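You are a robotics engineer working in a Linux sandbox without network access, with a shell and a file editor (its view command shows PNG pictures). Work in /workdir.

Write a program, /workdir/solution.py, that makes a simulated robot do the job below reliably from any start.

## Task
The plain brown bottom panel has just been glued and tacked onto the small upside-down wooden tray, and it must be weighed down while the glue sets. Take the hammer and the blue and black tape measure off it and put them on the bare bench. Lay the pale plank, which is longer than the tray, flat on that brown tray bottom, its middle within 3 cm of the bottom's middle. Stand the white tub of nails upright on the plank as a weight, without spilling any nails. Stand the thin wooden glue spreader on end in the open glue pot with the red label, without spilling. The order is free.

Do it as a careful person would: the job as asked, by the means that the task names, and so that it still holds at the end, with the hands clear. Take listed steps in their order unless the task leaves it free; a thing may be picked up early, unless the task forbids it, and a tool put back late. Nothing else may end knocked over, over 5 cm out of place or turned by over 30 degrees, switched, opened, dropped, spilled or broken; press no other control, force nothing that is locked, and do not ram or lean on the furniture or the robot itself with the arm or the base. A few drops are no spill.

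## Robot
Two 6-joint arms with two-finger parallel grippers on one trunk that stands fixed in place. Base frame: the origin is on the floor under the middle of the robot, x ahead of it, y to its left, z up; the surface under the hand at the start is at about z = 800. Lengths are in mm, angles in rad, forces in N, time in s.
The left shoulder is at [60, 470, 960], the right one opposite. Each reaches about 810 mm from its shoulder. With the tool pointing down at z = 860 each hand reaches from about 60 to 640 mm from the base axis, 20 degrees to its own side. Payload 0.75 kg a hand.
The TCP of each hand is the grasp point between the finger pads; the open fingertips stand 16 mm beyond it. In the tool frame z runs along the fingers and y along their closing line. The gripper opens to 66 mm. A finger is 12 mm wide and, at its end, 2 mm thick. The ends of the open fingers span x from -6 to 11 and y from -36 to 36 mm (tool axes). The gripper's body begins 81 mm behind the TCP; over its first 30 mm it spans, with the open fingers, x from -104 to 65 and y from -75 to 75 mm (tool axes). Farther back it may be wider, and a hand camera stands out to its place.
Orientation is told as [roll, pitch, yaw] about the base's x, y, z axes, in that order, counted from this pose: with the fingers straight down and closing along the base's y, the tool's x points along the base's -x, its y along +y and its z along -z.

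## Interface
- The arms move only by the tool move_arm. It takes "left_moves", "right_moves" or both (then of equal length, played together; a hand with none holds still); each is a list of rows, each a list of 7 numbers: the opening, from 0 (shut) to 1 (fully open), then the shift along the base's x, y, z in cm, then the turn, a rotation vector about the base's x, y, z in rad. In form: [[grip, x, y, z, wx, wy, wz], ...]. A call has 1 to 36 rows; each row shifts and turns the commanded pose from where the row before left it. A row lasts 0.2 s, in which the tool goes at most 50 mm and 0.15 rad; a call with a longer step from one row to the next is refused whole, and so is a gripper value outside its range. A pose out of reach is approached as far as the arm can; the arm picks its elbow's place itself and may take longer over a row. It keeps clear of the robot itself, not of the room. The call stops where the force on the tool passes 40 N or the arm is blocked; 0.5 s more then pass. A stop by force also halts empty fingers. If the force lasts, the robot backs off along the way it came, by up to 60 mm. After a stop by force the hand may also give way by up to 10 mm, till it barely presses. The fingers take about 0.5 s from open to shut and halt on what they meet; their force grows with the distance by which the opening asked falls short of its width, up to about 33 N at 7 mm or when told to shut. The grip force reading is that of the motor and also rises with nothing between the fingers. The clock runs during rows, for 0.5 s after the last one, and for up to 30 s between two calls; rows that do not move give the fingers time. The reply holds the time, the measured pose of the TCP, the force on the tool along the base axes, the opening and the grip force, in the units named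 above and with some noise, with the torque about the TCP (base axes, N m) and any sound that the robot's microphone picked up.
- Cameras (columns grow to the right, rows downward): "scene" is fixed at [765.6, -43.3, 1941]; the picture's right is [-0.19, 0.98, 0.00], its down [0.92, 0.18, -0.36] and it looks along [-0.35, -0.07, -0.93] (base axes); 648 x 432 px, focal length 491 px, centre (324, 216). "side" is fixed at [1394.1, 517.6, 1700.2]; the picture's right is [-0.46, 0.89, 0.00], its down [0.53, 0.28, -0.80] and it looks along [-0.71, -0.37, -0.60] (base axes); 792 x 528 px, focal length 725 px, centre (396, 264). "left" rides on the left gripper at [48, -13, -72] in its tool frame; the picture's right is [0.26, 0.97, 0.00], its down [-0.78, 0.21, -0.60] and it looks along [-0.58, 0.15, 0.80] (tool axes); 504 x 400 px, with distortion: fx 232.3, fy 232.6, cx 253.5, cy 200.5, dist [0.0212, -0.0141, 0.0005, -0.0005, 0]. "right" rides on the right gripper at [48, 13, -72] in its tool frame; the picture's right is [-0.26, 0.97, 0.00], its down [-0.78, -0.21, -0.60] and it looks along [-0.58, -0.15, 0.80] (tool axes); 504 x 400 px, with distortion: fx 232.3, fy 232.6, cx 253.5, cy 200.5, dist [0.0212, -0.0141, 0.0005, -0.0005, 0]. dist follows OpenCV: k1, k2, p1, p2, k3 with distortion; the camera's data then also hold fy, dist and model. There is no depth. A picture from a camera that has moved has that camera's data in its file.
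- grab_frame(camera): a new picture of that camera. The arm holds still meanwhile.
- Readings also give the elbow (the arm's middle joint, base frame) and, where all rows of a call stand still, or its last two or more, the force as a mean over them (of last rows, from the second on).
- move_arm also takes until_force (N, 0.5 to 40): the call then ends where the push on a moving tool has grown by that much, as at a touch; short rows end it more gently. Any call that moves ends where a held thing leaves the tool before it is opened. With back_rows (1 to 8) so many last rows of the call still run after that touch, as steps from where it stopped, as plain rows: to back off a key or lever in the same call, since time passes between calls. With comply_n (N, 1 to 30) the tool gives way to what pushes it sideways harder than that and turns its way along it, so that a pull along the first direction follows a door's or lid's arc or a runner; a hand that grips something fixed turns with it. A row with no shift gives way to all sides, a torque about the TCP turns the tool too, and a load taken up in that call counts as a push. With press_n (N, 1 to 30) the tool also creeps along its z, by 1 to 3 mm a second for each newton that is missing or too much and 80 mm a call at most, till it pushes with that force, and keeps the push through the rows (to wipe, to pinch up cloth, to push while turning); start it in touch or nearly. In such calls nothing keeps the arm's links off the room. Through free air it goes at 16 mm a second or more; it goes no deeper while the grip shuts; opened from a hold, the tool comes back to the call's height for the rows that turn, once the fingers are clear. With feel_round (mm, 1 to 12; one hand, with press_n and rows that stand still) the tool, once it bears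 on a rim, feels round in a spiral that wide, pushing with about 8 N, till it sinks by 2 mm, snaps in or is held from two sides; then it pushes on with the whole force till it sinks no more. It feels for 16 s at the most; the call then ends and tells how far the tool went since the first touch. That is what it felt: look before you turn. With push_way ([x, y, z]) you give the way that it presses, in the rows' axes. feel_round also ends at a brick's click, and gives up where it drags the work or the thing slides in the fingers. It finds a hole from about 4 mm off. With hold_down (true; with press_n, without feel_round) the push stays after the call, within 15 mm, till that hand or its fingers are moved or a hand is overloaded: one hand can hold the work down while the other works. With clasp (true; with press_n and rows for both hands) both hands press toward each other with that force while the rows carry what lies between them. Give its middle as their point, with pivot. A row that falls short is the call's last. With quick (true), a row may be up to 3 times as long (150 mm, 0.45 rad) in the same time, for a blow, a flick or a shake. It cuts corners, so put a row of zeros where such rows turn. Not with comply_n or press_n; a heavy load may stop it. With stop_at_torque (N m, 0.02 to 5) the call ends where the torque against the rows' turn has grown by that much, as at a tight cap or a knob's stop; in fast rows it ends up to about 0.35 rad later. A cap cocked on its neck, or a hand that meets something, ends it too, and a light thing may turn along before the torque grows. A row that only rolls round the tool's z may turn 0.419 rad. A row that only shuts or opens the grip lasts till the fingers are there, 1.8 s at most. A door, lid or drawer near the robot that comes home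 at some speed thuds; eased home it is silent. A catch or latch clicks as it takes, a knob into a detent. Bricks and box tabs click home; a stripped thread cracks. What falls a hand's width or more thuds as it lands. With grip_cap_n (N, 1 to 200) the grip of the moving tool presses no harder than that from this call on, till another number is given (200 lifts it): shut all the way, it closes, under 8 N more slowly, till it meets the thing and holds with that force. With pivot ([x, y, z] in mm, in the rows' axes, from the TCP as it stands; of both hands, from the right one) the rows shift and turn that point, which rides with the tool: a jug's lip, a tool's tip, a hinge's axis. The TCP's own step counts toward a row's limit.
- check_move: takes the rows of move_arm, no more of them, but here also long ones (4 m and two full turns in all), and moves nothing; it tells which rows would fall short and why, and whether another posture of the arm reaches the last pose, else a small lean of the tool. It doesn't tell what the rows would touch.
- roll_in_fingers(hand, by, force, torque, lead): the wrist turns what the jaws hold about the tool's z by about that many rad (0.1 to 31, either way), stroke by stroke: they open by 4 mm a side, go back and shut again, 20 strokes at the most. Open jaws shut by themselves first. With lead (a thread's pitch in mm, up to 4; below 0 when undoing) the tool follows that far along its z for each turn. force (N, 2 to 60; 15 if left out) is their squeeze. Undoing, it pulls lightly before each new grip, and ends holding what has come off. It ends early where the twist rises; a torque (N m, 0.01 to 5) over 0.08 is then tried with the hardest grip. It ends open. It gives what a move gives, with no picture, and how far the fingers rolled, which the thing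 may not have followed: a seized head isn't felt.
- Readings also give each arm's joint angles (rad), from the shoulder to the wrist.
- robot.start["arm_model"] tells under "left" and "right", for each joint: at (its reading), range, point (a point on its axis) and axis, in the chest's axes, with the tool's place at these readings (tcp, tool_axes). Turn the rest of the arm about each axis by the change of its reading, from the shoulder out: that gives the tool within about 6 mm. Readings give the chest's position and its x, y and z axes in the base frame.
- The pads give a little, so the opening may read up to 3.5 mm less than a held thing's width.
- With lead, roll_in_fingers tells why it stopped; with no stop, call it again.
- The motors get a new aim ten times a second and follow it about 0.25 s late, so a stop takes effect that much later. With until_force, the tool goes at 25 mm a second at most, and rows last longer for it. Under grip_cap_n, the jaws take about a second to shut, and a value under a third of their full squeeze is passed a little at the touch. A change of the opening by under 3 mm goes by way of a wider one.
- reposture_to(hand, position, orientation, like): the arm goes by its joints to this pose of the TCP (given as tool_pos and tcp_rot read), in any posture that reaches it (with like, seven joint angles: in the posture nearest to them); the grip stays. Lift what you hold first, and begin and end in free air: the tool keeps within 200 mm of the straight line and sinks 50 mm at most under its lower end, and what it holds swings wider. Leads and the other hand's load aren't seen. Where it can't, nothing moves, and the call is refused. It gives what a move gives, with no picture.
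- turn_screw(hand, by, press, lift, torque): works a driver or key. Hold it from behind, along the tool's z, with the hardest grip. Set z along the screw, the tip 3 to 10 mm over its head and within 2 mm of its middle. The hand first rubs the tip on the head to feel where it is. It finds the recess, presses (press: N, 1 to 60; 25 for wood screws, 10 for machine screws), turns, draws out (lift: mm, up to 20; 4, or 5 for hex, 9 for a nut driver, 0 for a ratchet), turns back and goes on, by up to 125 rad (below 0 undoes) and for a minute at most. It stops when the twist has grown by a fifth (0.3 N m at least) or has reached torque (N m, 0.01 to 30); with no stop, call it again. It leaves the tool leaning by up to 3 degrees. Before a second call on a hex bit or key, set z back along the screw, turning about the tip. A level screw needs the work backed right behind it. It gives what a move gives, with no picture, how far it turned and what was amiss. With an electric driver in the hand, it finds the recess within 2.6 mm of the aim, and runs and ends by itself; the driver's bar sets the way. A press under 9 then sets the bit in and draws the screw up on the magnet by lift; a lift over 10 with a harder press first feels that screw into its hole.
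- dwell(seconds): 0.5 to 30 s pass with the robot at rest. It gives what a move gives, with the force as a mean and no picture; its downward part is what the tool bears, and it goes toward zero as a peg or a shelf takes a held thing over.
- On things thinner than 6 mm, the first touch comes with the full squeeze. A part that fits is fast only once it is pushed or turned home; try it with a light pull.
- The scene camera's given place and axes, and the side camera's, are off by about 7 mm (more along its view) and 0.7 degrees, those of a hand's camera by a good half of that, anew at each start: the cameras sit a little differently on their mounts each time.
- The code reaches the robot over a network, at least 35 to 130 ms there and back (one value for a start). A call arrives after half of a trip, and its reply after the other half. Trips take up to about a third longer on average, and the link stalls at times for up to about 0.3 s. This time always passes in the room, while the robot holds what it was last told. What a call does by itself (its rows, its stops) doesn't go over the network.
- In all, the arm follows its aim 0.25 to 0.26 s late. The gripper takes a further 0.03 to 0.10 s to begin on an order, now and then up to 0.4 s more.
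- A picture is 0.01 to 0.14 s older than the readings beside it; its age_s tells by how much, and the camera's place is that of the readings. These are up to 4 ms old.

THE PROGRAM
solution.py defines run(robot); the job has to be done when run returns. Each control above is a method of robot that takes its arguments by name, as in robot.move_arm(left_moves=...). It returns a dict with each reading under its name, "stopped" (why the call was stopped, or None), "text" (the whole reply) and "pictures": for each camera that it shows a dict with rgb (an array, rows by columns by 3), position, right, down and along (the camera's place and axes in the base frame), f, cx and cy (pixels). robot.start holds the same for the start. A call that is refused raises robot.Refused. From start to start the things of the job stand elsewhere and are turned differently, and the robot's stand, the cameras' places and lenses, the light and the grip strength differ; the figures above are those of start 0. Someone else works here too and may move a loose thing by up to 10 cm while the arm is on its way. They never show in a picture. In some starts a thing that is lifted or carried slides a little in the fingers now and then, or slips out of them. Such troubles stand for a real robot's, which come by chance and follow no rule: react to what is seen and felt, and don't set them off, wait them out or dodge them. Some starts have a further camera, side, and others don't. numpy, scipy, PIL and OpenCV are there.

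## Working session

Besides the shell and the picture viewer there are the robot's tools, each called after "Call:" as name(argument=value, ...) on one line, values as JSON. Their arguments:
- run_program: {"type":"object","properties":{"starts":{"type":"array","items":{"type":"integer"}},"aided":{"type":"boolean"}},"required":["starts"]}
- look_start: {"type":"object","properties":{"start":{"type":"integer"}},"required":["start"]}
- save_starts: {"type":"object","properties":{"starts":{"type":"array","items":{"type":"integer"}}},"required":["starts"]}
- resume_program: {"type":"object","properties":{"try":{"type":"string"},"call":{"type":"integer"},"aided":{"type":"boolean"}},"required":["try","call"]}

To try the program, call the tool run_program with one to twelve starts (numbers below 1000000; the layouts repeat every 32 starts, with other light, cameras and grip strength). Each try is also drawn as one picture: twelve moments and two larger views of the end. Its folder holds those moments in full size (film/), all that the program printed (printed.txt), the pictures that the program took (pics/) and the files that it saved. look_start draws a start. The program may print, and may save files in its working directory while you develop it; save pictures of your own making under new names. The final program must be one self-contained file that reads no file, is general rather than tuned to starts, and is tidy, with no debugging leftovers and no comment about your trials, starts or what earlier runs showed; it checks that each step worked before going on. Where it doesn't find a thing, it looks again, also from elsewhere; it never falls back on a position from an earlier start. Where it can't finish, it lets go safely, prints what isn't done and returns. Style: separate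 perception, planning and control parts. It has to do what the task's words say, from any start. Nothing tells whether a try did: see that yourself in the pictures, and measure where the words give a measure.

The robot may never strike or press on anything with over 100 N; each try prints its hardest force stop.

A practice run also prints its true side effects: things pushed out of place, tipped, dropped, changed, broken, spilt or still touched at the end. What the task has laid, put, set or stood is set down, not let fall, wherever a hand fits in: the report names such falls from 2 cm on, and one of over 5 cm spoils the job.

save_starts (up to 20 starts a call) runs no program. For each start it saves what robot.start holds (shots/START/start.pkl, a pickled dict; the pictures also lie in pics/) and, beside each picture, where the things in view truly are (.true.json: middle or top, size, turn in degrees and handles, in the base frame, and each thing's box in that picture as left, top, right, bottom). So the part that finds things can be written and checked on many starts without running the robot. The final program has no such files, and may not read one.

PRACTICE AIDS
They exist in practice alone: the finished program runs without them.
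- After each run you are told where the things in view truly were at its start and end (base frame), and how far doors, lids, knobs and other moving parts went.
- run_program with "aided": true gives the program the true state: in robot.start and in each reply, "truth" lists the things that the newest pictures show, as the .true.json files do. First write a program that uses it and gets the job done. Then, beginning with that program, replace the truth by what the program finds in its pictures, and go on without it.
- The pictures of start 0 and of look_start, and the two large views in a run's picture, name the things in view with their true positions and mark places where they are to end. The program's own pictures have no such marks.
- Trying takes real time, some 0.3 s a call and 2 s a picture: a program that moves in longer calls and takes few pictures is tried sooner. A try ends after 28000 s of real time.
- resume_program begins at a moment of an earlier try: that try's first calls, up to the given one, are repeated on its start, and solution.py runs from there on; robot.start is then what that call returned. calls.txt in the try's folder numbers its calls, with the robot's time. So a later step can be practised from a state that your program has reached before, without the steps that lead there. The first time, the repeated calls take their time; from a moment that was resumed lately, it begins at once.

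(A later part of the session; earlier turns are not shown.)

```bash
cd /workdir && cat src/c_view.py src/d_hand_view.py
```

```text
from b_shapes import *


# ======================================================================================
# Perception
# ======================================================================================

def sample(image, pixels):
    """Interpolated values of an image at an array of pixels."""
    flat = np.asarray(pixels, np.float32).reshape(-1, 2)
    grid = np.zeros((len(flat) // 1024 + 1, 1024, 2), np.float32)
    grid.reshape(-1, 2)[:len(flat)] = flat
    values = cv2.remap(image, grid, None, cv2.INTER_LINEAR, borderMode=cv2.BORDER_REPLICATE)
    return values.reshape(-1, *image.shape[2:])[:len(flat)].reshape(*pixels.shape[:-1], *image.shape[2:])


def smooth(image, sigma, weights=None):
    if weights is None:
        return cv2.GaussianBlur(image, (0, 0), sigma)
    weights = weights.astype(np.float32).reshape(*weights.shape, *[1] * (image.ndim - 2))
    return smooth(image * weights, sigma) / (smooth(weights, sigma).reshape(weights.shape) + 1e-4)


def level_grid(low, high, step, height=BENCH):
    x, y = np.meshgrid(np.arange(low[0], high[0], step), np.arange(low[1], high[1], step), indexing='ij')
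    return np.stack([x, y, np.full(x.shape, height)], -1).astype(float)


class View:
    """A picture with its camera, and what the picture's colours look like beside the bench's."""

    def __init__(self, picture):
        self.rgb = np.array(picture['rgb'])[..., :3]
        self.size = np.array(self.rgb.shape[1::-1])
        axes = np.array([picture['right'], picture['down'], picture['along']], float).T
        self.pose = frame(Rotation.from_matrix(axes).as_matrix(), picture['position'])
        self.focal = np.array([picture['f'], picture.get('fy', picture['f'])], float)
        self.centre = np.array([picture['cx'], picture['cy']], float) - 0.5
        self.distortion = np.array(picture.get('dist', np.zeros(5)), float)
        self.range = np.inf
        self._blockers = []
        red, green, blue = np.moveaxis(np.log(self.rgb.astype(np.float32) + 10), -1, 0)
        self.tones = np.stack([(red + green + blue) / 3, red - green, (red + green) / 2 - blue], -1)
        self._looks, self._gradients = None, {}

    @property
    def eye(self):
        return self.pose[:3, 3]

    def project(self, points, pose=None):
        """The pixels of points; those beside or behind the camera fall far outside."""
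        pose = self.pose if pose is None else pose
        local = (points - pose[:3, 3]) @ pose[:3, :3]
        depth = np.maximum(local[..., 2], 1e-3)
        x, y = np.clip(local[..., 0] / depth, -30, 30), np.clip(local[..., 1] / depth, -30, 30)
        if self.distortion.any():
            k1, k2, p1, p2, k3 = self.distortion
            square = np.minimum(x * x + y * y, 2.5)
            gain = 1 + square * (k1 + square * (k2 + square * k3))
            x, y = (x * gain + 2 * p1 * x * y + p2 * (square + 2 * x * x),
                    y * gain + 2 * p2 * x * y + p1 * (square + 2 * y * y))
        return np.stack([x, y], -1) * self.focal + self.centre

    def trust(self, place):
        """How much the view counts at a place: not at all beyond the range for which its pose is good."""
        return ramp(length(place - self.eye) / self.range, 1.0, 0.7)

    def frames(self, pixels, margin=2):
        return ((pixels >= margin) & (pixels <= self.size - 1 - margin)).all(-1)

    def block(self, bodies, margin):
        """Note parts of the robot that stand in the picture; they keep their place before the camera."""
        self._blockers += [(body.at(inverse(self.pose)), margin) for body in bodies]

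    def sees(self, points, bodies=()):
        """Whether points are in the picture and hidden neither by the robot nor by these bodies."""
        seen = self.frames(self.project(points))
        local = apply(inverse(self.pose), points)
        for body, margin in self._blockers:
            seen[seen] = ~body.hides(local[seen], np.zeros(3), margin)
        for body in bodies:
            seen[seen] = ~body.hides(points[seen], self.eye, 1.5)
        return seen

    def uncovered(self, bodies, margin):
        """The mask of the pixels that show neither the robot nor these bodies."""
        mask = np.ones(self.size[::-1], np.uint8)
        for body, extra in self._blockers + [(body.at(inverse(self.pose)), 0) for body in bodies]:
            corners = (body.corners[:, None] + (margin + extra) * np.r_[np.eye(3), -np.eye(3)]).reshape(-1, 3)
            pixels = self.project(corners[corners[:, 2] > 3], np.eye(4))
            if len(pixels) > 2:
                cv2.fillConvexPoly(mask, cv2.convexHull(pixels.astype(np.int32)), 0)
        return mask.astype(np.float32)

    def bench_pixels(self):
        """Pixels that most likely show the bench."""
        pixels = self.project(level_grid((320, -900), (1100, 900), 6).reshape(-1, 3))
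        pixels = pixels[self.frames(pixels)]
        pixels = pixels[sample(self.tones, pixels)[:, 0] > np.log(85)]
        return pixels if len(pixels) > 200 else level_grid((0, 0), self.size, 8)[..., :2].reshape(-1, 2)

    @property
    def looks(self):
        """For each look that the shapes name, an image of how much each pixel has it."""
        if self._looks is None:
            bench = self.bench_pixels()
            tones = smooth(self.tones, 0.6) - np.median(sample(self.tones, bench), 0).astype(np.float32)
            plain = (np.abs(smooth(tones, 1.5)) < (0.3, 0.04, 0.11)).all(-1)
            small = cv2.resize(np.dstack([tones * plain[..., None], plain]).astype(np.float32), None,
                               fx=0.125, fy=0.125, interpolation=cv2.INTER_AREA)
            small = cv2.resize(smooth(small, 5), tuple(self.size))
            light, red, yellow = np.moveaxis(tones - small[..., :3] / (small[..., 3:] + 0.02), -1, 0)
            grain = smooth(np.abs(self.tones[..., 0] - smooth(self.tones[..., 0], 1.2)), 1.2)
            grain /= np.median(sample(grain, bench))
            oddness = np.abs(smooth(np.dstack([light / 0.3, red / 0.045, yellow / 0.13]), 1.2)).max(-1)
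            self._looks = {
                'brown': ramp(red, 0.015, 0.045) * ramp(yellow, -0.08, -0.02),
                'pale': ramp(light, 0.06, 0.18) * ramp(grain, 2.5, 1.2),
                'red': ramp(smooth(red, 1.5), 0.04, 0.14),
                'grey': ramp(yellow, -0.04, -0.13) * ramp(light, -1.1, -0.8),
                'steel': ramp(yellow, -0.14, -0.26) * ramp(light, -0.15, -0.3) * ramp(red, -0.16, -0.1),
                'black': np.maximum(ramp(light, -0.35, -0.6), ramp(yellow, -0.35, -0.5)),
                'blue': ramp(yellow, -0.42, -0.6),
                'rough': ramp(grain, 1.3, 2.4),
                'ridge': ramp(light, -0.2, 0.2),
                'whiter': ramp(yellow, 0.0, -0.14) * ramp(light, -0.1, 0.05),
                'odd': ramp(oddness, 0.6, 1.0),
                'flat': ramp(smooth(grain, 2.5), 0.55, 0.35),
                'line': ramp(smooth(light - cv2.morphologyEx(light, cv2.MORPH_OPEN, np.ones((5, 5))), 0.6), 0.03, 0.16)}
        return self._looks

    def gradients(self, sigma):
        """The gradients of the three tones, in units of what the bench's speckle gives."""
        if sigma not in self._gradients:
            tones = smooth(self.tones, sigma)
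            both = np.stack([cv2.Sobel(tones, cv2.CV_32F, 1, 0), cv2.Sobel(tones, cv2.CV_32F, 0, 1)])
            bench = self.bench_pixels()
            speckle = np.median(np.abs(np.r_[sample(both[0], bench), sample(both[1], bench)]), 0)
            self._gradients[sigma] = (both / (speckle * (1.0, 1.5, 1.2) + 1e-4)).astype(np.float32)
        return self._gradients[sigma]


class Outline:
    """The edges of a thing that one view should show, in short runs of points."""

    RUN = 5

    def __init__(self, view, thing, bodies):
        self.view = view
        loops = [(rim, []) for rim in thing.shape.rims]
        for body, placed in zip(thing.shape.bodies, thing.bodies):
            loops.append((body.corners[self._silhouette(placed)], [own for own in thing.bodies if own is not placed]))
        runs = [self._runs(loop, thing.pose, [*bodies, *own]) for loop, own in loops]
        points, normals, seen = (np.concatenate(part) for part in zip(*runs))
        self.points, self.normals = points[seen], normals[seen].astype(np.float32)
        self.weight = seen.mean() * view.trust(thing.middle) if seen.sum() > 1 else 0.0

    def _silhouette(self, body):
        """Which corners of a body outline it, in order."""
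        rays = body.corners - self.view.eye
        axes = np.linalg.svd((rays / length(rays)[:, None]).mean(0)[None])[2]
        flat = rays @ axes[1:].T / np.maximum(np.abs(rays @ axes[0]), 1)[:, None]
        return cv2.convexHull(flat.astype(np.float32), returnPoints=False)[:, 0]

    def _runs(self, loop, pose, bodies):
        loop = np.r_[loop, loop[:1]]
        along = np.r_[0, np.cumsum(length(np.diff(loop, axis=0)))]
        stations = np.arange(0, along[-1], 0.5)
        points = np.stack([np.interp(stations, along, loop[:, axis]) for axis in range(3)], -1)
        pixels = self.view.project(apply(pose, points))
        steps = np.roll(pixels, -1, 0) - pixels
        chosen = np.unique(np.cumsum(np.clip(length(steps) / 2.5, 0.03, 0.18)) // 1, return_index=True)[1]
        chosen = chosen[:len(chosen) // self.RUN * self.RUN].reshape(-1, self.RUN)
        normals = steps[chosen, ::-1] * (1, -1) / (length(steps[chosen])[..., None] + 1e-9)
        seen = self.view.sees(apply(pose, points[chosen.ravel()]), bodies).reshape(chosen.shape).all(1)
        return points[chosen], normals, seen

    def _strength(self, pixels, sigma):
        """The mean gradient across each run, for sets of pixels."""
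        gradients = self.view.gradients(sigma)
        return length(sum(sample(gradients[axis], pixels) * self.normals[..., axis, None] for axis in (0, 1)).mean(-2))

    def _scale(self, pose):
        """Pixels to the millimetre, for each run."""
        return self.view.focal[0] / np.maximum((apply(pose, self.points.mean(1)) - self.view.eye) @ self.view.pose[:3, 2], 20)

    def support(self, poses, sigma):
        """For each pose, how strong the picture's edges are there, from 0 to 1."""
        pixels = self.view.project(apply(poses, self.points.reshape(-1, 3))).reshape(len(poses), -1, self.RUN, 2)
        strength = self._strength(pixels, sigma * (2 if np.median(self._scale(poses[0])) > 1.5 else 1))
        return (strength / (strength + 5)).mean(1)

    def clarity(self, pose):
        """The share of the runs on which an edge stands out from what lies to either side."""
        offsets = np.multiply.outer(np.arange(-12, 13), np.maximum(0.75 * self._scale(pose), 0.5))
        pixels = self.view.project(apply(pose, self.points)) + offsets[..., None, None] * self.normals
        strength = self._strength(pixels, 1.0)
        peak = strength[10:15].max(0)
        return np.mean(ramp(peak, 2, 4) * ramp(peak / (np.median(strength, 0) + 0.7), 1, 2)
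                       * ramp(peak / (strength[6:19].max(0) + 1e-6), 0.5, 0.9))


def outlines(views, thing, bodies):
    return [outline for outline in (Outline(view, thing, bodies) for view in views) if outline.weight]


def edge_evidence(views, thing, bodies):
    """How clearly the views show a thing's edges, from 0 to 1, and how many whole outlines that rests on."""
    seen = outlines(views, thing, bodies)
    weight = sum(outline.weight for outline in seen)
    return sum(outline.weight * outline.clarity(thing.pose) for outline in seen) / (weight + 1e-9), weight


def fit(views, thing, bodies, spread, pivot, stiffness=0.001):
    """Move a thing till its outline lies best on the edges in the views.

    spread gives the range of the search along and about the axes of the pivot.
    """
    random = np.random.default_rng(0)
    spread = np.array(spread, float)
    relative = inverse(pivot) @ thing.pose
    best, scatter = np.zeros(6), np.diag(spread ** 2)
    for stage, sigma in enumerate((2.0, 2.0, 1.0, 1.0, 1.0, 1.0)):
        if stage % 2 == 0:
            seen = outlines(views, thing, bodies)
            if not seen:
                break
        count = 25 * np.count_nonzero(spread) * (3 if stage == 0 else 1)
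        steps = np.r_[best[None], random.multivariate_normal(best, scatter, count)]
        poses = pivot @ frame(turn(steps[:, 3:]), steps[:, :3]) @ relative
        supports = np.average([each.support(poses, sigma) for each in seen], 0, [each.weight for each in seen])
        order = np.argsort(stiffness * ((steps / (spread + 1e-9)) ** 2).sum(1) - supports)[:10]
        best = steps[order[0]]
        scatter = (steps[order] - best).T @ (steps[order] - best) / 12 + np.diag((0.03 * spread) ** 2)
        thing = Thing(thing.shape, poses[order[0]])
    return thing


def fit_resting(views, thing, bodies, reach=3.0):
    """Fit a thing within the level surface on which it lies; or in every way, if it leans."""
    swing = 1.3 * reach / max(thing.shape.radius, 50) if thing.shape.period else 0
    spread = (2 * reach, reach, reach, 0.04, swing, swing) if thing.leans else (reach, reach, 0, 0, 0, swing)
    return fit(views, thing, bodies, spread, thing.pose @ shift(thing.shape.middle))


def likeness(view, thing, bodies):
    """How well the colours at a thing's place agree with its marks; None if they are hidden."""
    total = 0.0
    marks = [(*mark, []) for mark in thing.shape.marks] + [(*mark, thing.bodies) for mark in thing.shape.labels]
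    for look, points, weight, own in marks:
        points = apply(thing.pose, points)
        seen = view.sees(points, bodies + own)
        if seen.mean() > 0.15:
            total += weight * sample(view.looks[look], view.project(points[seen])).mean()
        elif weight > 0.5:
            return None
    return total


def change(before, after, points):
    """The share of the points at which two views of a fixed camera differ."""
    tones = smooth(after.tones - before.tones, 0.7)
    tones = sample(tones, after.project(points)) - np.median(tones, (0, 1))
    return ramp(length(tones / (0.12, 0.04, 0.07)), 0.3, 0.9).mean()


def candidates(view, shape, foot, low, high, count):
    """The poses within a region of the bench at which a shape's marks match the picture best."""
    step = 2.5 if shape in SPREADERS else 3.0
    half = int(max(length(points[:, :2]).max() for _, points, _ in shape.marks) / step) + 2
    grid = level_grid(np.array(low) - half * step, np.array(high) + half * step, step, foot)
    size = [cv2.getOptimalDFTSize(n) for n in grid.shape[:2]]
    uncovered = view.uncovered([], 0)
    spectra = []
    for look, points, _ in shape.marks:
        pixels = view.project(grid + points[:, 2].mean() * Z)
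        spectra.append(fft.rfft2(sample(view.looks[look] * uncovered, pixels) * view.frames(pixels), size))
    best, best_yaw = np.full(grid.shape[:2], -np.inf), np.zeros(grid.shape[:2])
    for yaw in np.arange(0, shape.period or 1e-3, min(7.5 / shape.radius, 0.15)):
        total = 0
        for spectrum, (_, points, weight) in zip(spectra, shape.marks):
            kernel = np.zeros(size, np.float32)
            cells = np.round(points @ about(Z, yaw).T / -step).astype(int)
            np.add.at(kernel, (cells[:, 0], cells[:, 1]), weight / len(points))
            total = total + spectrum * fft.rfft2(kernel)
        score = fft.irfft2(total, size)[:grid.shape[0], :grid.shape[1]]
        best_yaw[score > best] = yaw
        best = np.maximum(best, score)
    best, best_yaw, grid = (array[half:-half, half:-half] for array in (best, best_yaw, grid))
    poses = []
    while len(poses) < count and best.max() > 0.15:
        cell = np.unravel_index(best.argmax(), best.shape)
        poses.append(frame(about(Z, best_yaw[cell]), grid[cell]))
        best[length(grid - grid[cell]) < 25] = -np.inf
    return poses
from c_view import *


class BenchMap:
    """The bench's speckle as the scene camera shows it, laid out flat."""

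    STEP = 1.5
    GRID = level_grid((100, -1000), (1200, 1000), STEP)

    def __init__(self, view, bodies):
        self.speckle, self.valid = self.flatten(view, self.GRID, bodies)

    @staticmethod
    def flatten(view, grid, bodies):
        lit = cv2.erode((smooth(view.rgb.max(2), 1.5) > 75).astype(np.uint8), np.ones((7, 7)))
        pixels = view.project(grid)
        valid = view.frames(pixels) & (sample(lit * view.uncovered(bodies, 6), pixels) > 0.99)
        light = sample(view.tones[..., 0], pixels)
        return np.tanh((smooth(light, 1.0, valid) - smooth(light, 4.5, valid)) / 0.1) * valid, valid

    def matches(self, view, bodies, half, reach):
        """Bench points as the view takes them to lie, and where the map has them."""
        corner = np.clip(((view.eye[:2] - 450 - self.GRID[0, 0, :2]) / self.STEP).astype(int), 0, None)
        window = np.s_[corner[0]:corner[0] + 600, corner[1]:corner[1] + 600]
        grid, known = self.GRID[window], self.speckle[window]
        speckle, valid = self.flatten(view, grid, bodies)
        sharp = length(grid - view.eye) ** 2 < 3.6 * view.focal[0] * (view.eye[2] - BENCH)
        usable = cv2.blur((valid & sharp & self.valid[window]).astype(np.float32), (2 * half + 1,) * 2) > 0.85
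        seen, mapped, far = [], [], half + reach
        for i, j in product(range(far, len(grid) - far, half), range(far, grid.shape[1] - far, half)):
            if not usable[i, j]:
                continue
            score = cv2.matchTemplate(known[i - far:i + far + 1, j - far:j + far + 1],
                                      speckle[i - half:i + half + 1, j - half:j + half + 1], cv2.TM_CCOEFF_NORMED)
            a, b = np.unravel_index(score.argmax(), score.shape)
            if score[a, b] > 0.35 and 0 < a < 2 * reach and 0 < b < 2 * reach:
                before, after = score[[a - 1, a], [b, b - 1]], score[[a + 1, a], [b, b + 1]]
                peak = np.array([a, b]) + (after - before) / (2 * (2 * score[a, b] - after - before) + 1e-9)
                seen.append(grid[i, j])
                mapped.append(grid[i, j, :2] + self.STEP * (peak - reach))
        return np.reshape(seen, (-1, 3)), np.reshape(mapped, (-1, 2))

    def locate(self, view, bodies, reach):
        """Set a hand camera's pose by the speckle, sought within a reach.

        Returns the covariance of that pose, or None if the picture does not match the map.
        """
        assumed = view.pose
        for half, cells in ((13, int(reach / self.STEP)), (12, 5), (10, 3)):
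            seen, mapped = self.matches(view, bodies, half, cells)
            if len(seen) >= 8:
                agree = cv2.findHomography(seen[:, :2], mapped, cv2.RANSAC, 2.5)[1].ravel() > 0
            if len(seen) < 8 or agree.sum() < max(8, 0.15 * len(seen)):
                view.pose = assumed
                return None
            rays, mapped = (seen[agree] - view.eye) @ view.pose[:3, :3], mapped[agree]

            def misses(step):
                pose = moved(assumed, step)
                ways = rays @ pose[:3, :3].T
                hits = pose[:2, 3] + ways[:, :2] * ((BENCH - pose[2, 3]) / ways[:, 2:])
                return np.r_[(hits - mapped).ravel(), step / STEP_SCALE / 25]

            result = least_squares(misses, difference(assumed, view.pose), loss='cauchy', f_scale=0.8,
                                   x_scale=STEP_SCALE)
            view.pose = moved(assumed, result.x)
        if (np.abs(result.fun[:-6]) < 0.8).sum() < max(30, len(seen)):
            view.pose = assumed
            return None
        return np.linalg.inv(result.jac.T @ result.jac)


def finger_edges(opening):
    """Points on the fingers' edges as the hand's camera sees them: each with the edge's way and a point inside."""
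    edges = [((8.3, 2.1, 15.8), (18.75, 24.8, -36), 0.04, 0.6, 14), ((-1.5, 0, 15.8), (-19.9, 5.05, -36), 0.04, 0.85, 16),
             ((8.3, 0, 15.8), (-1.5, 0, 15.8), 0.25, 0.75, 5)]
    rows = []
    for side, (start, end, first, last, count) in product((1, -1), edges):
        start, end, inside = ((np.array(point) + opening / 2 * Y) * (1, side, 1) for point in (start, end, (2, 3, 0)))
        rows += [(start + share * (end - start), end - start, inside) for share in np.linspace(first, last, count)]
    return np.moveaxis(np.array(rows), 1, 0)


def locate_mount(view, mount, opening):
    """The camera's true pose on the gripper, from the dark fingers in its picture; None if they are unclear."""
    points, ways, inside = finger_edges(opening)
    brightness = view.rgb.max(2).astype(np.float32)
    spread, step = np.array([3, 3, 4, 0.005, 0.005, 0.005]), np.zeros(6)
    for reach in (30, 15, 6, 4):
        pixels, ahead, within = (view.project(p, moved(mount, step)) for p in (points, points + ways / 100, inside))
        normals = (ahead - pixels)[:, ::-1] * (1, -1)
        normals *= (np.sign(((pixels - within) * normals).sum(1)) / length(normals))[:, None]
        offsets = np.arange(-reach, reach + 0.01, 0.25)
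        profiles = sample(brightness, pixels[:, None] + offsets[:, None] * normals[:, None])
        dark = np.pad(profiles, ((0, 0), (6, 0)), 'edge')[:, :-14] < 95
        rises = (profiles[:, 8:] - profiles[:, :-8]) * dark * np.exp(-0.5 * (offsets[4:-4] / reach) ** 2)
        found = (rises.max(1) > 25) & view.frames(pixels)
        edges = pixels + offsets[4:-4][rises.argmax(1), None] * normals

        def misses(step):
            return np.r_[((view.project(points, moved(mount, step)) - edges) * normals).sum(1)[found], step / spread]

        result = least_squares(misses, step, loss='soft_l1', f_scale=reach / 6, x_scale=spread)
        step = result.x
    return moved(mount, step) if (np.abs(result.fun[:-6]) < 1).sum() > 0.75 * len(points) else None


def has_swung(before, after, mount, spreader):
    """Whether the spreader has swung between the finger pads, by its grain in two views of the hand's camera.

    The camera's mount, and the spreader as it is in the first view, are given in the tool's frame.
    """
    half = spreader.shape.corners[:, 1].max() / 4 + 2.25
    face = level_grid((-100, -half), (100, half + 0.1), 0.33, spreader.shape.height)[::4]
    line = apply(spreader.pose, face.mean(1))
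    face = face[(length(line - mount[:3, 3]) < 115) & (length(line - FINGERTIPS) > 12)
                & before.frames(before.project(line, mount), 8)]

    def grain(view, swing):
        pose = shift(PADS) @ frame(about(Y, swing)) @ shift(-PADS) @ spreader.pose
        light = gaussian_filter(sample(smooth(view.tones[..., 0], 0.7), view.project(apply(pose, face), mount)), (2, 0))
        streaks = np.tanh((light - gaussian_filter(light, (0, 5))) / 0.03).ravel()
        return streaks / (length(streaks) + 1e-9)

    scores = [grain(before, 0) @ grain(after, swing) for swing in np.radians([0, *range(-40, 41, 4)])]
    return scores[0] < max(scores) - 0.12 or scores[0] < 0.25
```

```bash
cd /workdir && cat src/f_arm.py src/g_plan.py
```

```text
from e_world import *


# ======================================================================================
# Planning
# ======================================================================================

class Arm:
    """Kinematics of one arm in its elbow-up posture, and what has been learnt of its readings' error."""

    UPPER, FOREARM, HAND, ELBOW_OFFSET = 305.9, 300.0, 200.0, 0.196
    EASY_STRETCH, FULL_STRETCH = 545.0, 586.0
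    MAP_SPREAD = 12.0

    def __init__(self, start, side):
        model = start['arm_model'][side]
        chest = frame(np.array(start['chest axes']).T, start['chest position'])
        self.side = side
        self.shoulder = apply(chest, model['point'])[1]
        self.limits = np.delete(model['range'], 2, 0)
        self.limits[4, 0] = 0.2
        count = len(self._causes(np.zeros(6)))
        self._amounts, self._doubt = np.zeros(count), np.eye(count)

    def joints(self, poses):
        """The joint angles for tool poses."""
        x, y, z = np.moveaxis(self._wrist(poses), -1, 0)
        cosine = (x * x + y * y + z * z - self.UPPER ** 2 - self.FOREARM ** 2) / (2 * self.UPPER * self.FOREARM)
        bend = np.arccos(np.clip(cosine, -1, 1))
        upper = np.arctan2(np.hypot(x, y), z) - np.arctan2(np.sin(bend), self.UPPER / self.FOREARM + np.cos(bend))
        waist = np.arctan2(y, x)
        wrist = about(Y, -upper - bend) @ about(Z, -waist) @ poses[..., :3, :3]
        return np.stack([waist, upper - self.ELBOW_OFFSET, bend + self.ELBOW_OFFSET,
                         np.arctan2(wrist[..., 1, 2], wrist[..., 0, 2]), np.arccos(np.clip(wrist[..., 2, 2], -1, 1)),
                         np.arctan2(wrist[..., 2, 1], -wrist[..., 2, 0])], -1)

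    def _wrist(self, poses):
        return poses[..., :3, 3] - self.HAND * poses[..., :3, 2] - self.shoulder

    def stretch(self, poses):
        return length(self._wrist(poses))

    def links(self, joints):
        """The tool's pose, and for every joint a point on its axis and that axis."""
        waist, shoulder, elbow, twist, bend, roll = np.moveaxis(joints, -1, 0)
        plane = about(Z, waist)
        forearm = plane @ about(Y, shoulder + elbow)
        hand = forearm @ about(Z, twist) @ about(Y, bend)
        elbow_place = self.shoulder + self.UPPER * (plane @ about(Y, shoulder + self.ELBOW_OFFSET))[..., 2]
        wrist_place = elbow_place + self.FOREARM * forearm[..., 2]
        points = np.broadcast_arrays(self.shoulder, self.shoulder, elbow_place, *[wrist_place] * 3)
        axes = plane[..., 2], plane[..., 1], plane[..., 1], forearm[..., 2], hand[..., 1], hand[..., 2]
        tool = frame(hand @ about(Z, roll), wrist_place + self.HAND * hand[..., 2])
        return tool, np.stack(points, -2), np.stack(axes, -2)

    def tightness(self, poses):
        """How near the arm is to each of its limits in these poses: 0 well within it, 1 at the last safe point."""
        readings = moved(poses, -self._error(poses))
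        joints, wrist = self.joints(readings), self._wrist(readings)
        slack = np.minimum(joints - self.limits[:, 0], self.limits[:, 1] - joints).min(-1)
        return np.maximum([(length(wrist) - self.EASY_STRETCH) / (self.FULL_STRETCH - self.EASY_STRETCH),
                           (0.4 - slack) / 0.28, (190 - length(wrist[..., :2])) / 80, (240 - length(wrist)) / 70], 0)

    def strain(self, poses):
        """A cost for holding the tool in each pose: 0 well within reach, infinite beyond it."""
        tightness = self.tightness(poses)
        return np.where(tightness.max(0) < 1, 2 * (tightness ** 2).sum(0), np.inf)

    def _causes(self, joints):
        """The error of the tool's pose that a usual amount of each of its causes gives."""
        tool, points, axes = self.links(joints)
        place, middle = tool[..., None, :3, 3], np.array([450, 0, BENCH])
        tool_axes = np.swapaxes(tool[..., :3, :3], -1, -2)
        base_axes = np.broadcast_to(np.eye(3), tool_axes.shape)

        def shifted(ways):
            return np.concatenate([ways, 0 * ways], -1)

        def turned(axes, points):
            return np.concatenate([np.cross(axes, place - points), axes], -1)

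        map_error = (self.MAP_SPREAD * shifted(base_axes), 0.005 * turned(base_axes, middle),
                     0.007 * shifted(place - middle))
        joint_zeros = 0.025 * turned(axes, points)
        sag = (0.003 * turned(axes, points) * length((place - points)[..., :2])[..., None] / 400)[..., 1:3, :]
        mount_error = shifted(tool_axes), 0.003 * turned(tool_axes, place)
        return np.concatenate([*map_error, joint_zeros, sag, *mount_error], -2)

    def learn(self, reading, true, covariance):
        """Take in where the tool truly was at a reading, by a Kalman filter."""
        causes = self._causes(self.joints(reading))
        self._doubt += 0.002 * np.eye(len(causes))
        total = causes.T @ self._doubt @ causes + covariance + np.diag((0.5 * STEP_SCALE) ** 2)
        gain = self._doubt @ causes @ np.linalg.inv(total)
        self._amounts += gain @ (difference(reading, true) - self._amounts @ causes)
        self._doubt -= gain @ total @ gain.T

    def doubt(self, reading):
        """How far, in mm, the bench may lie from where the hand's camera expects it."""
        causes = self._causes(self.joints(reading))
        return length(np.sqrt(np.diag(causes.T @ self._doubt @ causes)) / STEP_SCALE)

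    @property
    def map_shift(self):
        """Where the base frame's origin lies in the map."""
        return self.MAP_SPREAD * self._amounts[:3]

    def _error(self, readings):
        return self._amounts @ self._causes(self.joints(readings))

    def true(self, readings):
        return moved(readings, self._error(readings))

    def reading(self, poses):
        """What the tool's pose will read when it truly is at these poses."""
        return moved(poses, -self._error(moved(poses, -self._error(poses))))
from f_arm import *


LIFT = 24.0
PARKED = (130, 770, 1120, 1.2)
LOOKOUTS = [[(330, 470, 1070, 0), (330, 400, 1100, -1.2)], [(400, 150, 1040, -2.0), (470, 450, 1040, 1.3)]]


def station(side, x, y, z, yaw):
    """A pose with the fingers down, given for the left hand and mirrored for the right."""
    sign = 1 if side == 'left' else -1
    return frame(about(Z, sign * yaw) @ TOOL_DOWN, (x, sign * y, z))


class Options(NamedTuple):
    """Poses to choose from, each with a cost."""
    poses: np.ndarray
    costs: np.ndarray

    @classmethod
    def of(cls, pairs):
        poses, costs = zip(*pairs)
        return cls(np.array(poses), np.array(costs, float))

    def best(self, count):
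        order = np.argsort(self.costs)[:count]
        order = order[np.isfinite(self.costs[order])]
        return Options(self.poses[order], self.costs[order])


class Handling(NamedTuple):
    """How a kind of thing is taken hold of."""
    grasps: Options       # tool poses in the thing's frame
    width: tuple          # what the opening reads with the thing held
    opening: float        # the opening before and after
    standoff: float       # how far the hand backs off to be clear of it
    speed: float          # mm a row with the thing held
    squares: bool = True        # whether the shutting fingers turn it square to them
    away: Callable = backed     # the way along which the hand backs off


def grasp(tips, azimuth, lean, tilt, opening):
    """A tool pose with the fingertips at a point, or as near as they get above the surface.

    The hand's camera faces the azimuth, the fingers lean that way and tilt across it.
    """
    rotation = about(Z, azimuth) @ about(X, tilt) @ about(Y, -lean) @ TOOL_DOWN
    pose = frame(rotation, tips - rotation @ FINGERTIPS)
    return shift(max(0, 2.5 - apply(pose, finger_skin(opening))[:, 2].min()) * Z) @ pose


ALL_TURNS = frame(about(Z, np.radians(range(0, 360, 15))))
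LEANS = np.radians([-28, -20, -10, 0, 10, 20, 28, 34, 40, 46, 52])


def cross_grasps(holds, opening, tilts, skews=(0,)):
    """Grasps across a thing. A hold is a point for the fingertips, the way the thing runs there, and a cost."""
    return Options.of(
        (grasp(tips, way + end + skew, lean, tilt, opening), cost + 2 * lean ** 2 + (8 + 6 * cost) * abs(tilt) + 3 * abs(skew))
        for (tips, way, cost), end, lean, tilt, skew in product(holds, (0, np.pi), LEANS, tilts, skews))


def hammer_grasps(side):
    """Grasps near the hammer's centre of mass: on the neck of the handle, or on the blunt end of the head."""
    holds = [((x, 0, 0), 0, (x - 26) / 10) for x in (26, 33, 42, 54)] + [((0, -28 * side, 0), np.pi / 2, 1.2)]
    return cross_grasps(holds, 48, (0, -0.1, 0.1), (0, -0.2, 0.2, -0.4, 0.4))


def plank_grasps(places, heights, tilts):
    holds = [((x, 0, height), 0, abs(x) / 20 + height / 10 - 0.5) for x, height in product(places, heights)]
    return cross_grasps(holds, 66, tilts)


def rim_grasps(depth=27.0):
    """Grasps on the tub's sloping wall, with the part of the fingers that overlaps it centred on its curve."""
    def pose(angle, way, lean):
        tips = (TUB_WALL - TUB_SLOPE * depth, 0.6 * way * depth * np.tan(lean), TUB.height - depth)
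        return grasp(about(Z, angle) @ tips, angle + way * np.pi / 2, lean, way * TUB_SLOPE, 26)

    return Options.of((pose(angle, way, lean), 3 * lean ** 2)
                      for angle, way, lean in product(np.radians(range(0, 360, 15)), (1, -1), LEANS))


def chord_grasps(side):
    """Grasps on the toppled tape measure, which is wider than the jaws, along the chords that fit between them.

    The fingers lean so that the edges with which they touch it stand upright.
    """
    chords = [(-7.8, -18.8, -1.95, 0), (22.1, 1.4, 0.05, 0.5), (19.8, 5.3, 0.25, 0.6), (23, -7, -0.35, 1.2)]
    leans = [(np.pi, 20, 0), (np.pi, 14, 0.5), (np.pi, 27, 0.5), (0, -12, 0), (0, -6, 0.5), (0, -19, 0.5)]
    return Options.of((grasp((x, side * y, 8), side * way + end, np.radians(lean), tilt, 66), cost + more + 8 * abs(tilt))
                      for (x, y, way, cost), (end, lean, more), tilt in product(chords, leans, (0, -0.07, 0.07)))


def spreader_grasps():
    """Grasps on the clean part, at best leaning so that the hand stays above the pot when the spreader hangs upright."""
    holds = [(-42, 0), (-32, 0.6), (-58, 0.4), (-78, 1), (-5, 2), (30, 2.5)]
    leans = [(0, 30, 0), (0, 20, 0.3), (0, 10, 0.9), (0, 0, 1.6), (0, -12, 2.6),
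             (np.pi, -25, 1.5), (np.pi, -12, 2), (np.pi, 0, 2.5), (np.pi, 12, 3)]
    return Options.of((grasp((x, 0, 0), azimuth + skew, np.radians(lean), tilt, 40), cost + more + 3 * abs(skew) + 8 * abs(tilt))
                      for (x, cost), (azimuth, lean, more), skew, tilt
                      in product(holds, leans, (0, -0.25, 0.25), (0, -0.15, 0.15)))


HANDLING = {
    TAPE: Handling(cross_grasps([((x, 0, 27), 0, abs(x) / 20) for x in (-8, 0, 8)], 58, (0, -0.1, 0.1), (0, -0.2, 0.2)),
                   (26, 38), 58, 62, 22),
    HAMMERS[0]: Handling(hammer_grasps(1), (15, 33), 48, 50, 20),
    HAMMERS[1]: Handling(hammer_grasps(-1), (15, 33), 48, 50, 20),
    TOPPLED_TAPES[0]: Handling(chord_grasps(1), (44, 64), 66, 45, 16, False),
    TOPPLED_TAPES[1]: Handling(chord_grasps(-1), (44, 64), 66, 45, 16, False),
    PLANK: Handling(plank_grasps(range(-45, 46, 15), (5, 10), np.linspace(-0.2, 0.2, 7)), (47, 59), 66, 45, 20),
    TUB: Handling(rim_grasps(), (1, 9), 26, 52, 14, False, drawn_up),
    **dict.fromkeys(SPREADERS, Handling(spreader_grasps(), (4, 22), 40, 45, 22))}


class Goal(NamedTuple):
    """Where a thing may be set down."""
    places: Options
    on: tuple = ()                # the thing that it goes on or in
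    hover: float = LIFT           # the height from which it is lowered there
    retreat: float = 0.0          # how much farther than usual the hand backs off from there
    grasps: Options = None        # grasps to use in place of the usual ones


def bench_goal(world, thing, arms, reserved=(), shunned=()):
    """Bare bench near a thing, within reach of these arms and out of the way of what is still to be done."""
    shape = thing.shape
    turns = np.radians(range(0, 360, 15) if shape.period else [0])
    poses = frame(about(Z, heading(thing.pose) + turns), level_grid((280, -700), (760, 700), 15).reshape(-1, 1, 3))
    poses = poses[world.room(apply(poses, [shape.middle])[..., 0, :]) > 20]
    costs = length(poses[:, :2, 3] - thing.place[:2]) / 150 + 0.4 * np.abs(wrapped(heading(poses) - heading(thing.pose)))
    for arm in arms:
        distance = length(poses[:, :2, 3] - arm.shoulder[:2])
        costs += 4 * ramp(distance, 520, 740) + ramp(distance, 330, 230)
    for place, radius in shunned:
        costs += 3 * ramp(length(apply(poses, [shape.middle])[:, 0, :2] - place), radius + 60, radius - 60)
    for other in (world.things[name] for name in ('nail tub', 'glue pot') if name in world.things and name != thing.name):
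        way = np.linspace(thing.middle, apply(poses, [shape.middle])[:, 0], 12)
        costs += 3 * ramp(length((way - other.place)[..., :2]).min(0) - other.shape.radius, 60, 10)
    outline = shape.skin[np.unique(np.round(shape.skin / (20, 20, 40)), axis=0, return_index=True)[1]]
    room = world.room(apply(poses, outline[outline[:, 2] < 25])).min(-1)
    poses, costs = Options(poses, np.where(room > 12, costs + ramp(room, 40, 12), np.inf)).best(2500)
    for other in [other for other in world.things.values() if other.name != thing.name] + list(reserved):
        gaps = clearance(poses, outline, other.bodies)
        costs += np.where(gaps > 12, 0.5 * ramp(gaps, 35, 12), np.inf)
        if other.name in ('plank', 'nail tub', 'glue spreader') and other.place[2] < BENCH + 10:
            costs += 3 * ramp(gaps, 15 + 0.7 * shape.height, 12)
    if not shape.period:
        poses, costs = Options(poses, costs).best(60)
        return Goal(Options((poses[:, None] @ ALL_TURNS).reshape(-1, 4, 4), np.repeat(costs, len(ALL_TURNS))))
    return Goal(Options(poses, costs).best(500))


def plank_room(world):
    """The plank as it is to lie on the tray, and the space below it."""
    return [Thing(PLANK, raised(world.things['tray'].pose, height)) for height in (11, TRAY.height)]


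def aside_goal(world, thing, arm):
    """A place on the bare bench that leaves room for the plank on the tray, and for the hammer if that is to follow."""
    reserved = plank_room(world)
    shared = [(arm.shoulder[:2] * (1, -1), 700)]
    hammer = world.things.get('hammer', thing)
    if hammer.name != thing.name and world.support(hammer):
        reserved += [Thing(hammer.shape, pose) for pose in bench_goal(world, hammer, [arm], reserved, shared).places.poses[:1]]
    return bench_goal(world, thing, [arm], reserved, shared)


def plank_goal(world, thing, arm):
    """On the tray's middle, along it where that is possible, and clear of what stands beside the tray."""
    poses, costs = Options.of(
        (world.things['tray'].pose @ frame(about(Z, end + skew), (x, y, TRAY.height)), 5 * abs(skew) + np.hypot(x, y) / 8)
        for end, skew, (x, y) in product((0, np.pi), np.radians([0, -7, 7, -14, 14]),
                                         [(0, 0), (12, 0), (-12, 0), (0, 10), (0, -10)]))
    gaps = clearance(poses, PLANK.skin, world.bodies('plank', 'tray'))
    return Goal(Options(poses, np.where(gaps > 12, costs + ramp(gaps, 25, 12), np.inf)).best(len(poses)), ('tray',))


def drag_goal(world, thing, arm):
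    """A little aside, for a plank that lies too close against something; it is drawn there by a free end."""
    poses, costs = bench_goal(world, thing, [arm]).places
    near = (np.abs(wrapped(heading(poses) - heading(thing.pose))) < 0.3) & (length(poses[:, :2, 3] - thing.place[:2]) < 140)
    return Goal(Options(poses[near], costs[near]), grasps=plank_grasps((-158, -135, -105, -75, 75, 105, 135, 158), [5], [0]))


def tub_in_the_way(world):
    return bool(world.support(world.things['nail tub'])) or not len(plank_goal(world, None, None).places.poses)


def tub_goal(world, thing, arm):
    plank = world.things['plank']
    middle = (inverse(plank.pose) @ world.things['tray'].pose)[0, 3]
    return Goal(Options.of((plank.pose @ shift((middle + x, 0, PLANK.height)) @ turned, abs(x) / 12)
                           for x, turned in product(range(-24, 25, 12), ALL_TURNS)), ('plank',))


def pot_goal(world, thing, arm):
    floor = world.things['glue pot'].place + POT_FLOOR * Z
    tip = thing.shape.middle + thing.shape.corners[:, 0].max() * X
    return Goal(Options.of((frame(about(Z, angle) @ about(Y, np.pi / 2), floor) @ shift(-tip), 0)
                           for angle in np.radians(range(0, 360, 10))), ('glue pot',), POT.height + 28, 60)


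def clearance(poses, points, bodies):
    """For each tool pose, the least distance of points that ride with the tool from the bodies."""
    places = apply(poses, points)
    result = np.full(len(poses), 60.0)
    for body in bodies:
        near = ((places.min(1) < body.high + 40) & (places.max(1) > body.low - 40)).all(-1)
        if near.any():
            result[near] = np.minimum(result[near], body.distance(places[near]).min(-1))
    return result


class Leg(NamedTuple):
    """A move to a pose, either straight or along the arc that the joints make."""
    end: np.ndarray
    by_joints: bool = False

    def path(self, arm, start):
        way = difference(start, self.end)
        count = int(max(length(way[:3]) / 12, length(way[3:]) / 0.06)) + 2
        if not self.by_joints:
            return blend(start, self.end, count)
        first, last = arm.joints(start), arm.joints(self.end)
        return arm.links(np.linspace(first, last, max(count, int(np.abs(last - first).max() / 0.06))))[0]


class Planner:
    """Chooses grasps, places and clear ways for one arm among the known things."""

    def __init__(self, arm, world):
        self.arm, self.world = arm, world

    def obstacles(self, *but):
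        return [BENCH_TOP, ROBOT_DECK.at(shift(self.arm.map_shift)), *self.world.bodies(*but)]

    def reachable(self, path):
        turns = np.abs(np.diff(self.arm.joints(path), axis=0))
        tightness = self.arm.tightness(path)
        return (tightness < np.maximum(tightness[:, :1], 1) + 0.03).all() and turns.max() < 0.4

    def route(self, start, end, opening, load=None):
        """The lowest clear way between two poses in free air, with a load given in the tool's frame."""
        bodies = self.obstacles(load and load.name)
        points = np.concatenate([PALM_SKIN, finger_skin(opening)] + ([load.skin] if load else []))
        margin = min(20, clearance(np.array([start, end]), points, bodies).min() - 3)
        low, high = sorted((start[2, 3], end[2, 3]))
        for level in np.r_[np.arange(low, high - 10, 50), high + np.array([0, 15, 30, 50, 75, 105, 140])]:
            first, last = (raised(pose, max(0, level - pose[2, 3])) for pose in (start, end))
            legs = [Leg(first), Leg(last, not load or load.shape in SPREADERS), Leg(end)]
            if not legs[1].by_joints and length(difference(first, last)[3:]) > 2.5:
                legs.insert(1, Leg(blend(first, last, 3)[1]))
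            paths = [leg.path(self.arm, before.end) for before, leg in zip([Leg(start), *legs], legs)]
            if all(map(self.reachable, paths)) and clearance(np.concatenate(paths), points, bodies).min() > margin:
                return [leg for leg, path in zip(legs, paths) if not np.allclose(path[0], path[-1], atol=0.01)]
        return None

    def highest(self, pose, most, tightest=0.9):
        """A pose raised by as much, up to a limit, as the arm can."""
        poses = raised(pose, np.linspace(0, most, 11)[:, None])
        tightness = self.arm.tightness(poses).max(0)
        return poses[np.cumprod(tightness[1:] < max(tightest, tightness[0] + 0.12)).sum()]

    def escape(self, start, end):
        """A way up and over everything, for a hand that is too near something for a planned route."""
        return [Leg(self.highest(start, max(end[2, 3] - start[2, 3], 0))), Leg(end, True)]

    def crowding(self, poses, thing):
        """A cost for going in to these tool poses round a thing, and out again; infinite if the hand would touch."""
        handling = HANDLING[thing.shape]
        fingers = finger_skin(handling.opening)
        bodies = self.obstacles(thing.name)
        beside = [body for body in bodies if body.high[2] > thing.place[2] + 3]
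        gaps = np.min([np.minimum(clearance(stage, fingers, beside), clearance(stage, PALM_SKIN, bodies + thing.bodies) - 5)
                       for stage in (handling.away(poses, share * handling.standoff) for share in (0, 0.5, 1))], 0)
        return np.where(gaps > 1.5, ramp(gaps, 20, 8) + 4 * ramp(gaps, 8, 1.5), np.inf)

    def grasps(self, thing, goal):
        """The workable grasps of a thing that promise best for taking it to a goal, as tool poses in its frame."""
        handling = HANDLING[thing.shape]
        grasps, costs = goal.grasps or handling.grasps
        poses = thing.pose @ grasps
        stages = poses, handling.away(poses, handling.standoff), raised(poses, 30)
        grasps, costs = Options(grasps, costs + np.max([self.arm.strain(stage) for stage in stages], 0)).best(700)
        if not len(grasps):
            return Options(grasps, costs)
        some = np.s_[::len(goal.places.poses) // 50 + 1]
        hovers = raised(goal.places.poses[some] @ grasps[:, None], goal.hover)
        onward = np.minimum((goal.places.costs[some] + self.arm.strain(hovers)).min(1), 12)
        kept = np.argsort(costs + onward)[:300]
        grasps, costs, onward = grasps[kept], costs[kept] + self.crowding(thing.pose @ grasps[kept], thing), onward[kept]
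        for share in () if thing.shape is TUB else (0, 0.3, 0.6):
            gaps = clearance(backed(grasps, share * handling.standoff), finger_skin(handling.opening), thing.shape.bodies)
            costs[gaps < 2.5] = np.inf
        kept = np.argsort(costs + onward)[:min(60, np.isfinite(costs).sum())]
        return Options(grasps[kept], costs[kept])

    def deliveries(self, shape, starts, holds, goal):
        """Workable ways to take a thing to its goal, the best first.

        starts are the tool's poses once it is lifted, holds the tool's poses in the thing's frame.
        Yields (cost, index of the hold, place, route to above the place).
        """
        if not len(goal.places.poses):
            return
        handling = HANDLING[shape]
        ends = goal.places.poses @ holds[:, None]
        hovers = raised(ends, goal.hover)
        travel = length(self.arm.joints(hovers) - self.arm.joints(starts.poses)[:, None])
        costs = starts.costs[:, None] + goal.places.costs + 0.3 * travel + np.maximum(*map(self.arm.strain, (ends, hovers)))
        checked = routed = 0
        for flat in np.argsort(costs, axis=None):
            i, j = np.unravel_index(flat, costs.shape)
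            checked += 1
            if not np.isfinite(costs[i, j]) or checked > 600 or routed > 30:
                return
            placed = Thing(shape, goal.places.poses[j])
            cost = costs[i, j] + self.crowding(ends[i, j][None], placed)[0]
            if np.isfinite(cost + self.arm.strain(handling.away(ends[i, j], handling.standoff + goal.retreat))):
                routed += 1
                load = Thing(shape, inverse(holds[i]))
                route = self.route(starts.poses[i], hovers[i, j], handling.width[1], load)
                if route is not None:
                    yield cost, i, placed, route

    def transfer(self, thing, goal):
        """The cheapest of the first few plans that take a thing to its goal: (cost, grasp), or None."""
        grasps = self.grasps(thing, goal) if len(goal.places.poses) else goal.places
        if not len(grasps.poses):
            return None
        lifted = Options(raised(thing.pose @ grasps.poses, LIFT), grasps.costs)
        plans = [(cost, grasps.poses[i]) for cost, i, _, _ in
                 islice(self.deliveries(thing.shape, lifted, aligned(thing.shape, grasps.poses), goal), 4)]
        return min(plans, key=lambda plan: plan[0], default=None)

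    def delivery(self, tool, load, goal):
        """The best way on to its goal for a thing that is held: (the thing as placed, route), or None."""
        ways = self.deliveries(load.shape, Options(tool[None], np.zeros(1)), inverse(load.pose)[None], goal)
        best = min(islice(ways, 4), key=lambda way: way[0], default=None)
        return best and best[2:]


def aligned(shape, grasps):
    """Grasps as they turn out once the fingers have squared a flat-sided thing."""
    if not HANDLING[shape].squares:
        return grasps
    square = about(Z, -wrapped(np.arctan2(grasps[..., 1, 1], grasps[..., 0, 1]), np.pi / 2))
    tips = grasps[..., :3, :3] @ FINGERTIPS + grasps[..., :3, 3]
    return shift(tips) @ frame(square) @ shift(-tips) @ grasps


class Plan(NamedTuple):
    cost: float
    side: str
    grasp: np.ndarray
    goal: Callable                # gives the goal from the world as it then is


def best_plan(planners, thing, goal_for):
    """The cheapest plan of either arm. goal_for(world, thing, arm) gives the goal."""
    plans = []
    for planner in planners:
        found = planner.transfer(thing, goal_for(planner.world, thing, planner.arm))
        if found:
            plans.append(Plan(found[0], planner.arm.side, found[1], goal_for))
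    return min(plans, key=lambda plan: plan.cost, default=None)


def plan_step(planners, thing, goal_for):
    """Plan to take a thing to its goal; or, if that is hard, to a spot on the bench from which it is easy."""
    best = best_plan(planners, thing, goal_for)
    if goal_for is aside_goal or (best and best.cost < 4):
        return best
    world, tried = planners[0].world, []
    reserved = [] if thing.shape is PLANK else plank_room(world)
    for pose in bench_goal(world, thing, [planner.arm for planner in planners], reserved).places.poses:
        if len(tried) == 8 or any(length(pose[:2, 3] - other) < 50 for other in tried + [thing.place[:2]]):
            continue
        tried.append(pose[:2, 3])
        second = best_plan(planners, Thing(thing.shape, pose), goal_for)
        first = second and best_plan(planners, thing, partial(spot_goal, pose))
        if first and (not best or first.cost + second.cost + 1 < best.cost):
            best = first._replace(cost=first.cost + second.cost + 1)
    return best_plan(planners, thing, drag_goal) if not best and thing.shape is PLANK else best


def spot_goal(pose, world, thing, arm):
    return Goal(Options.of((pose @ turned, 0) for turned in ALL_TURNS[:1 if thing.shape.period else None]))
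```

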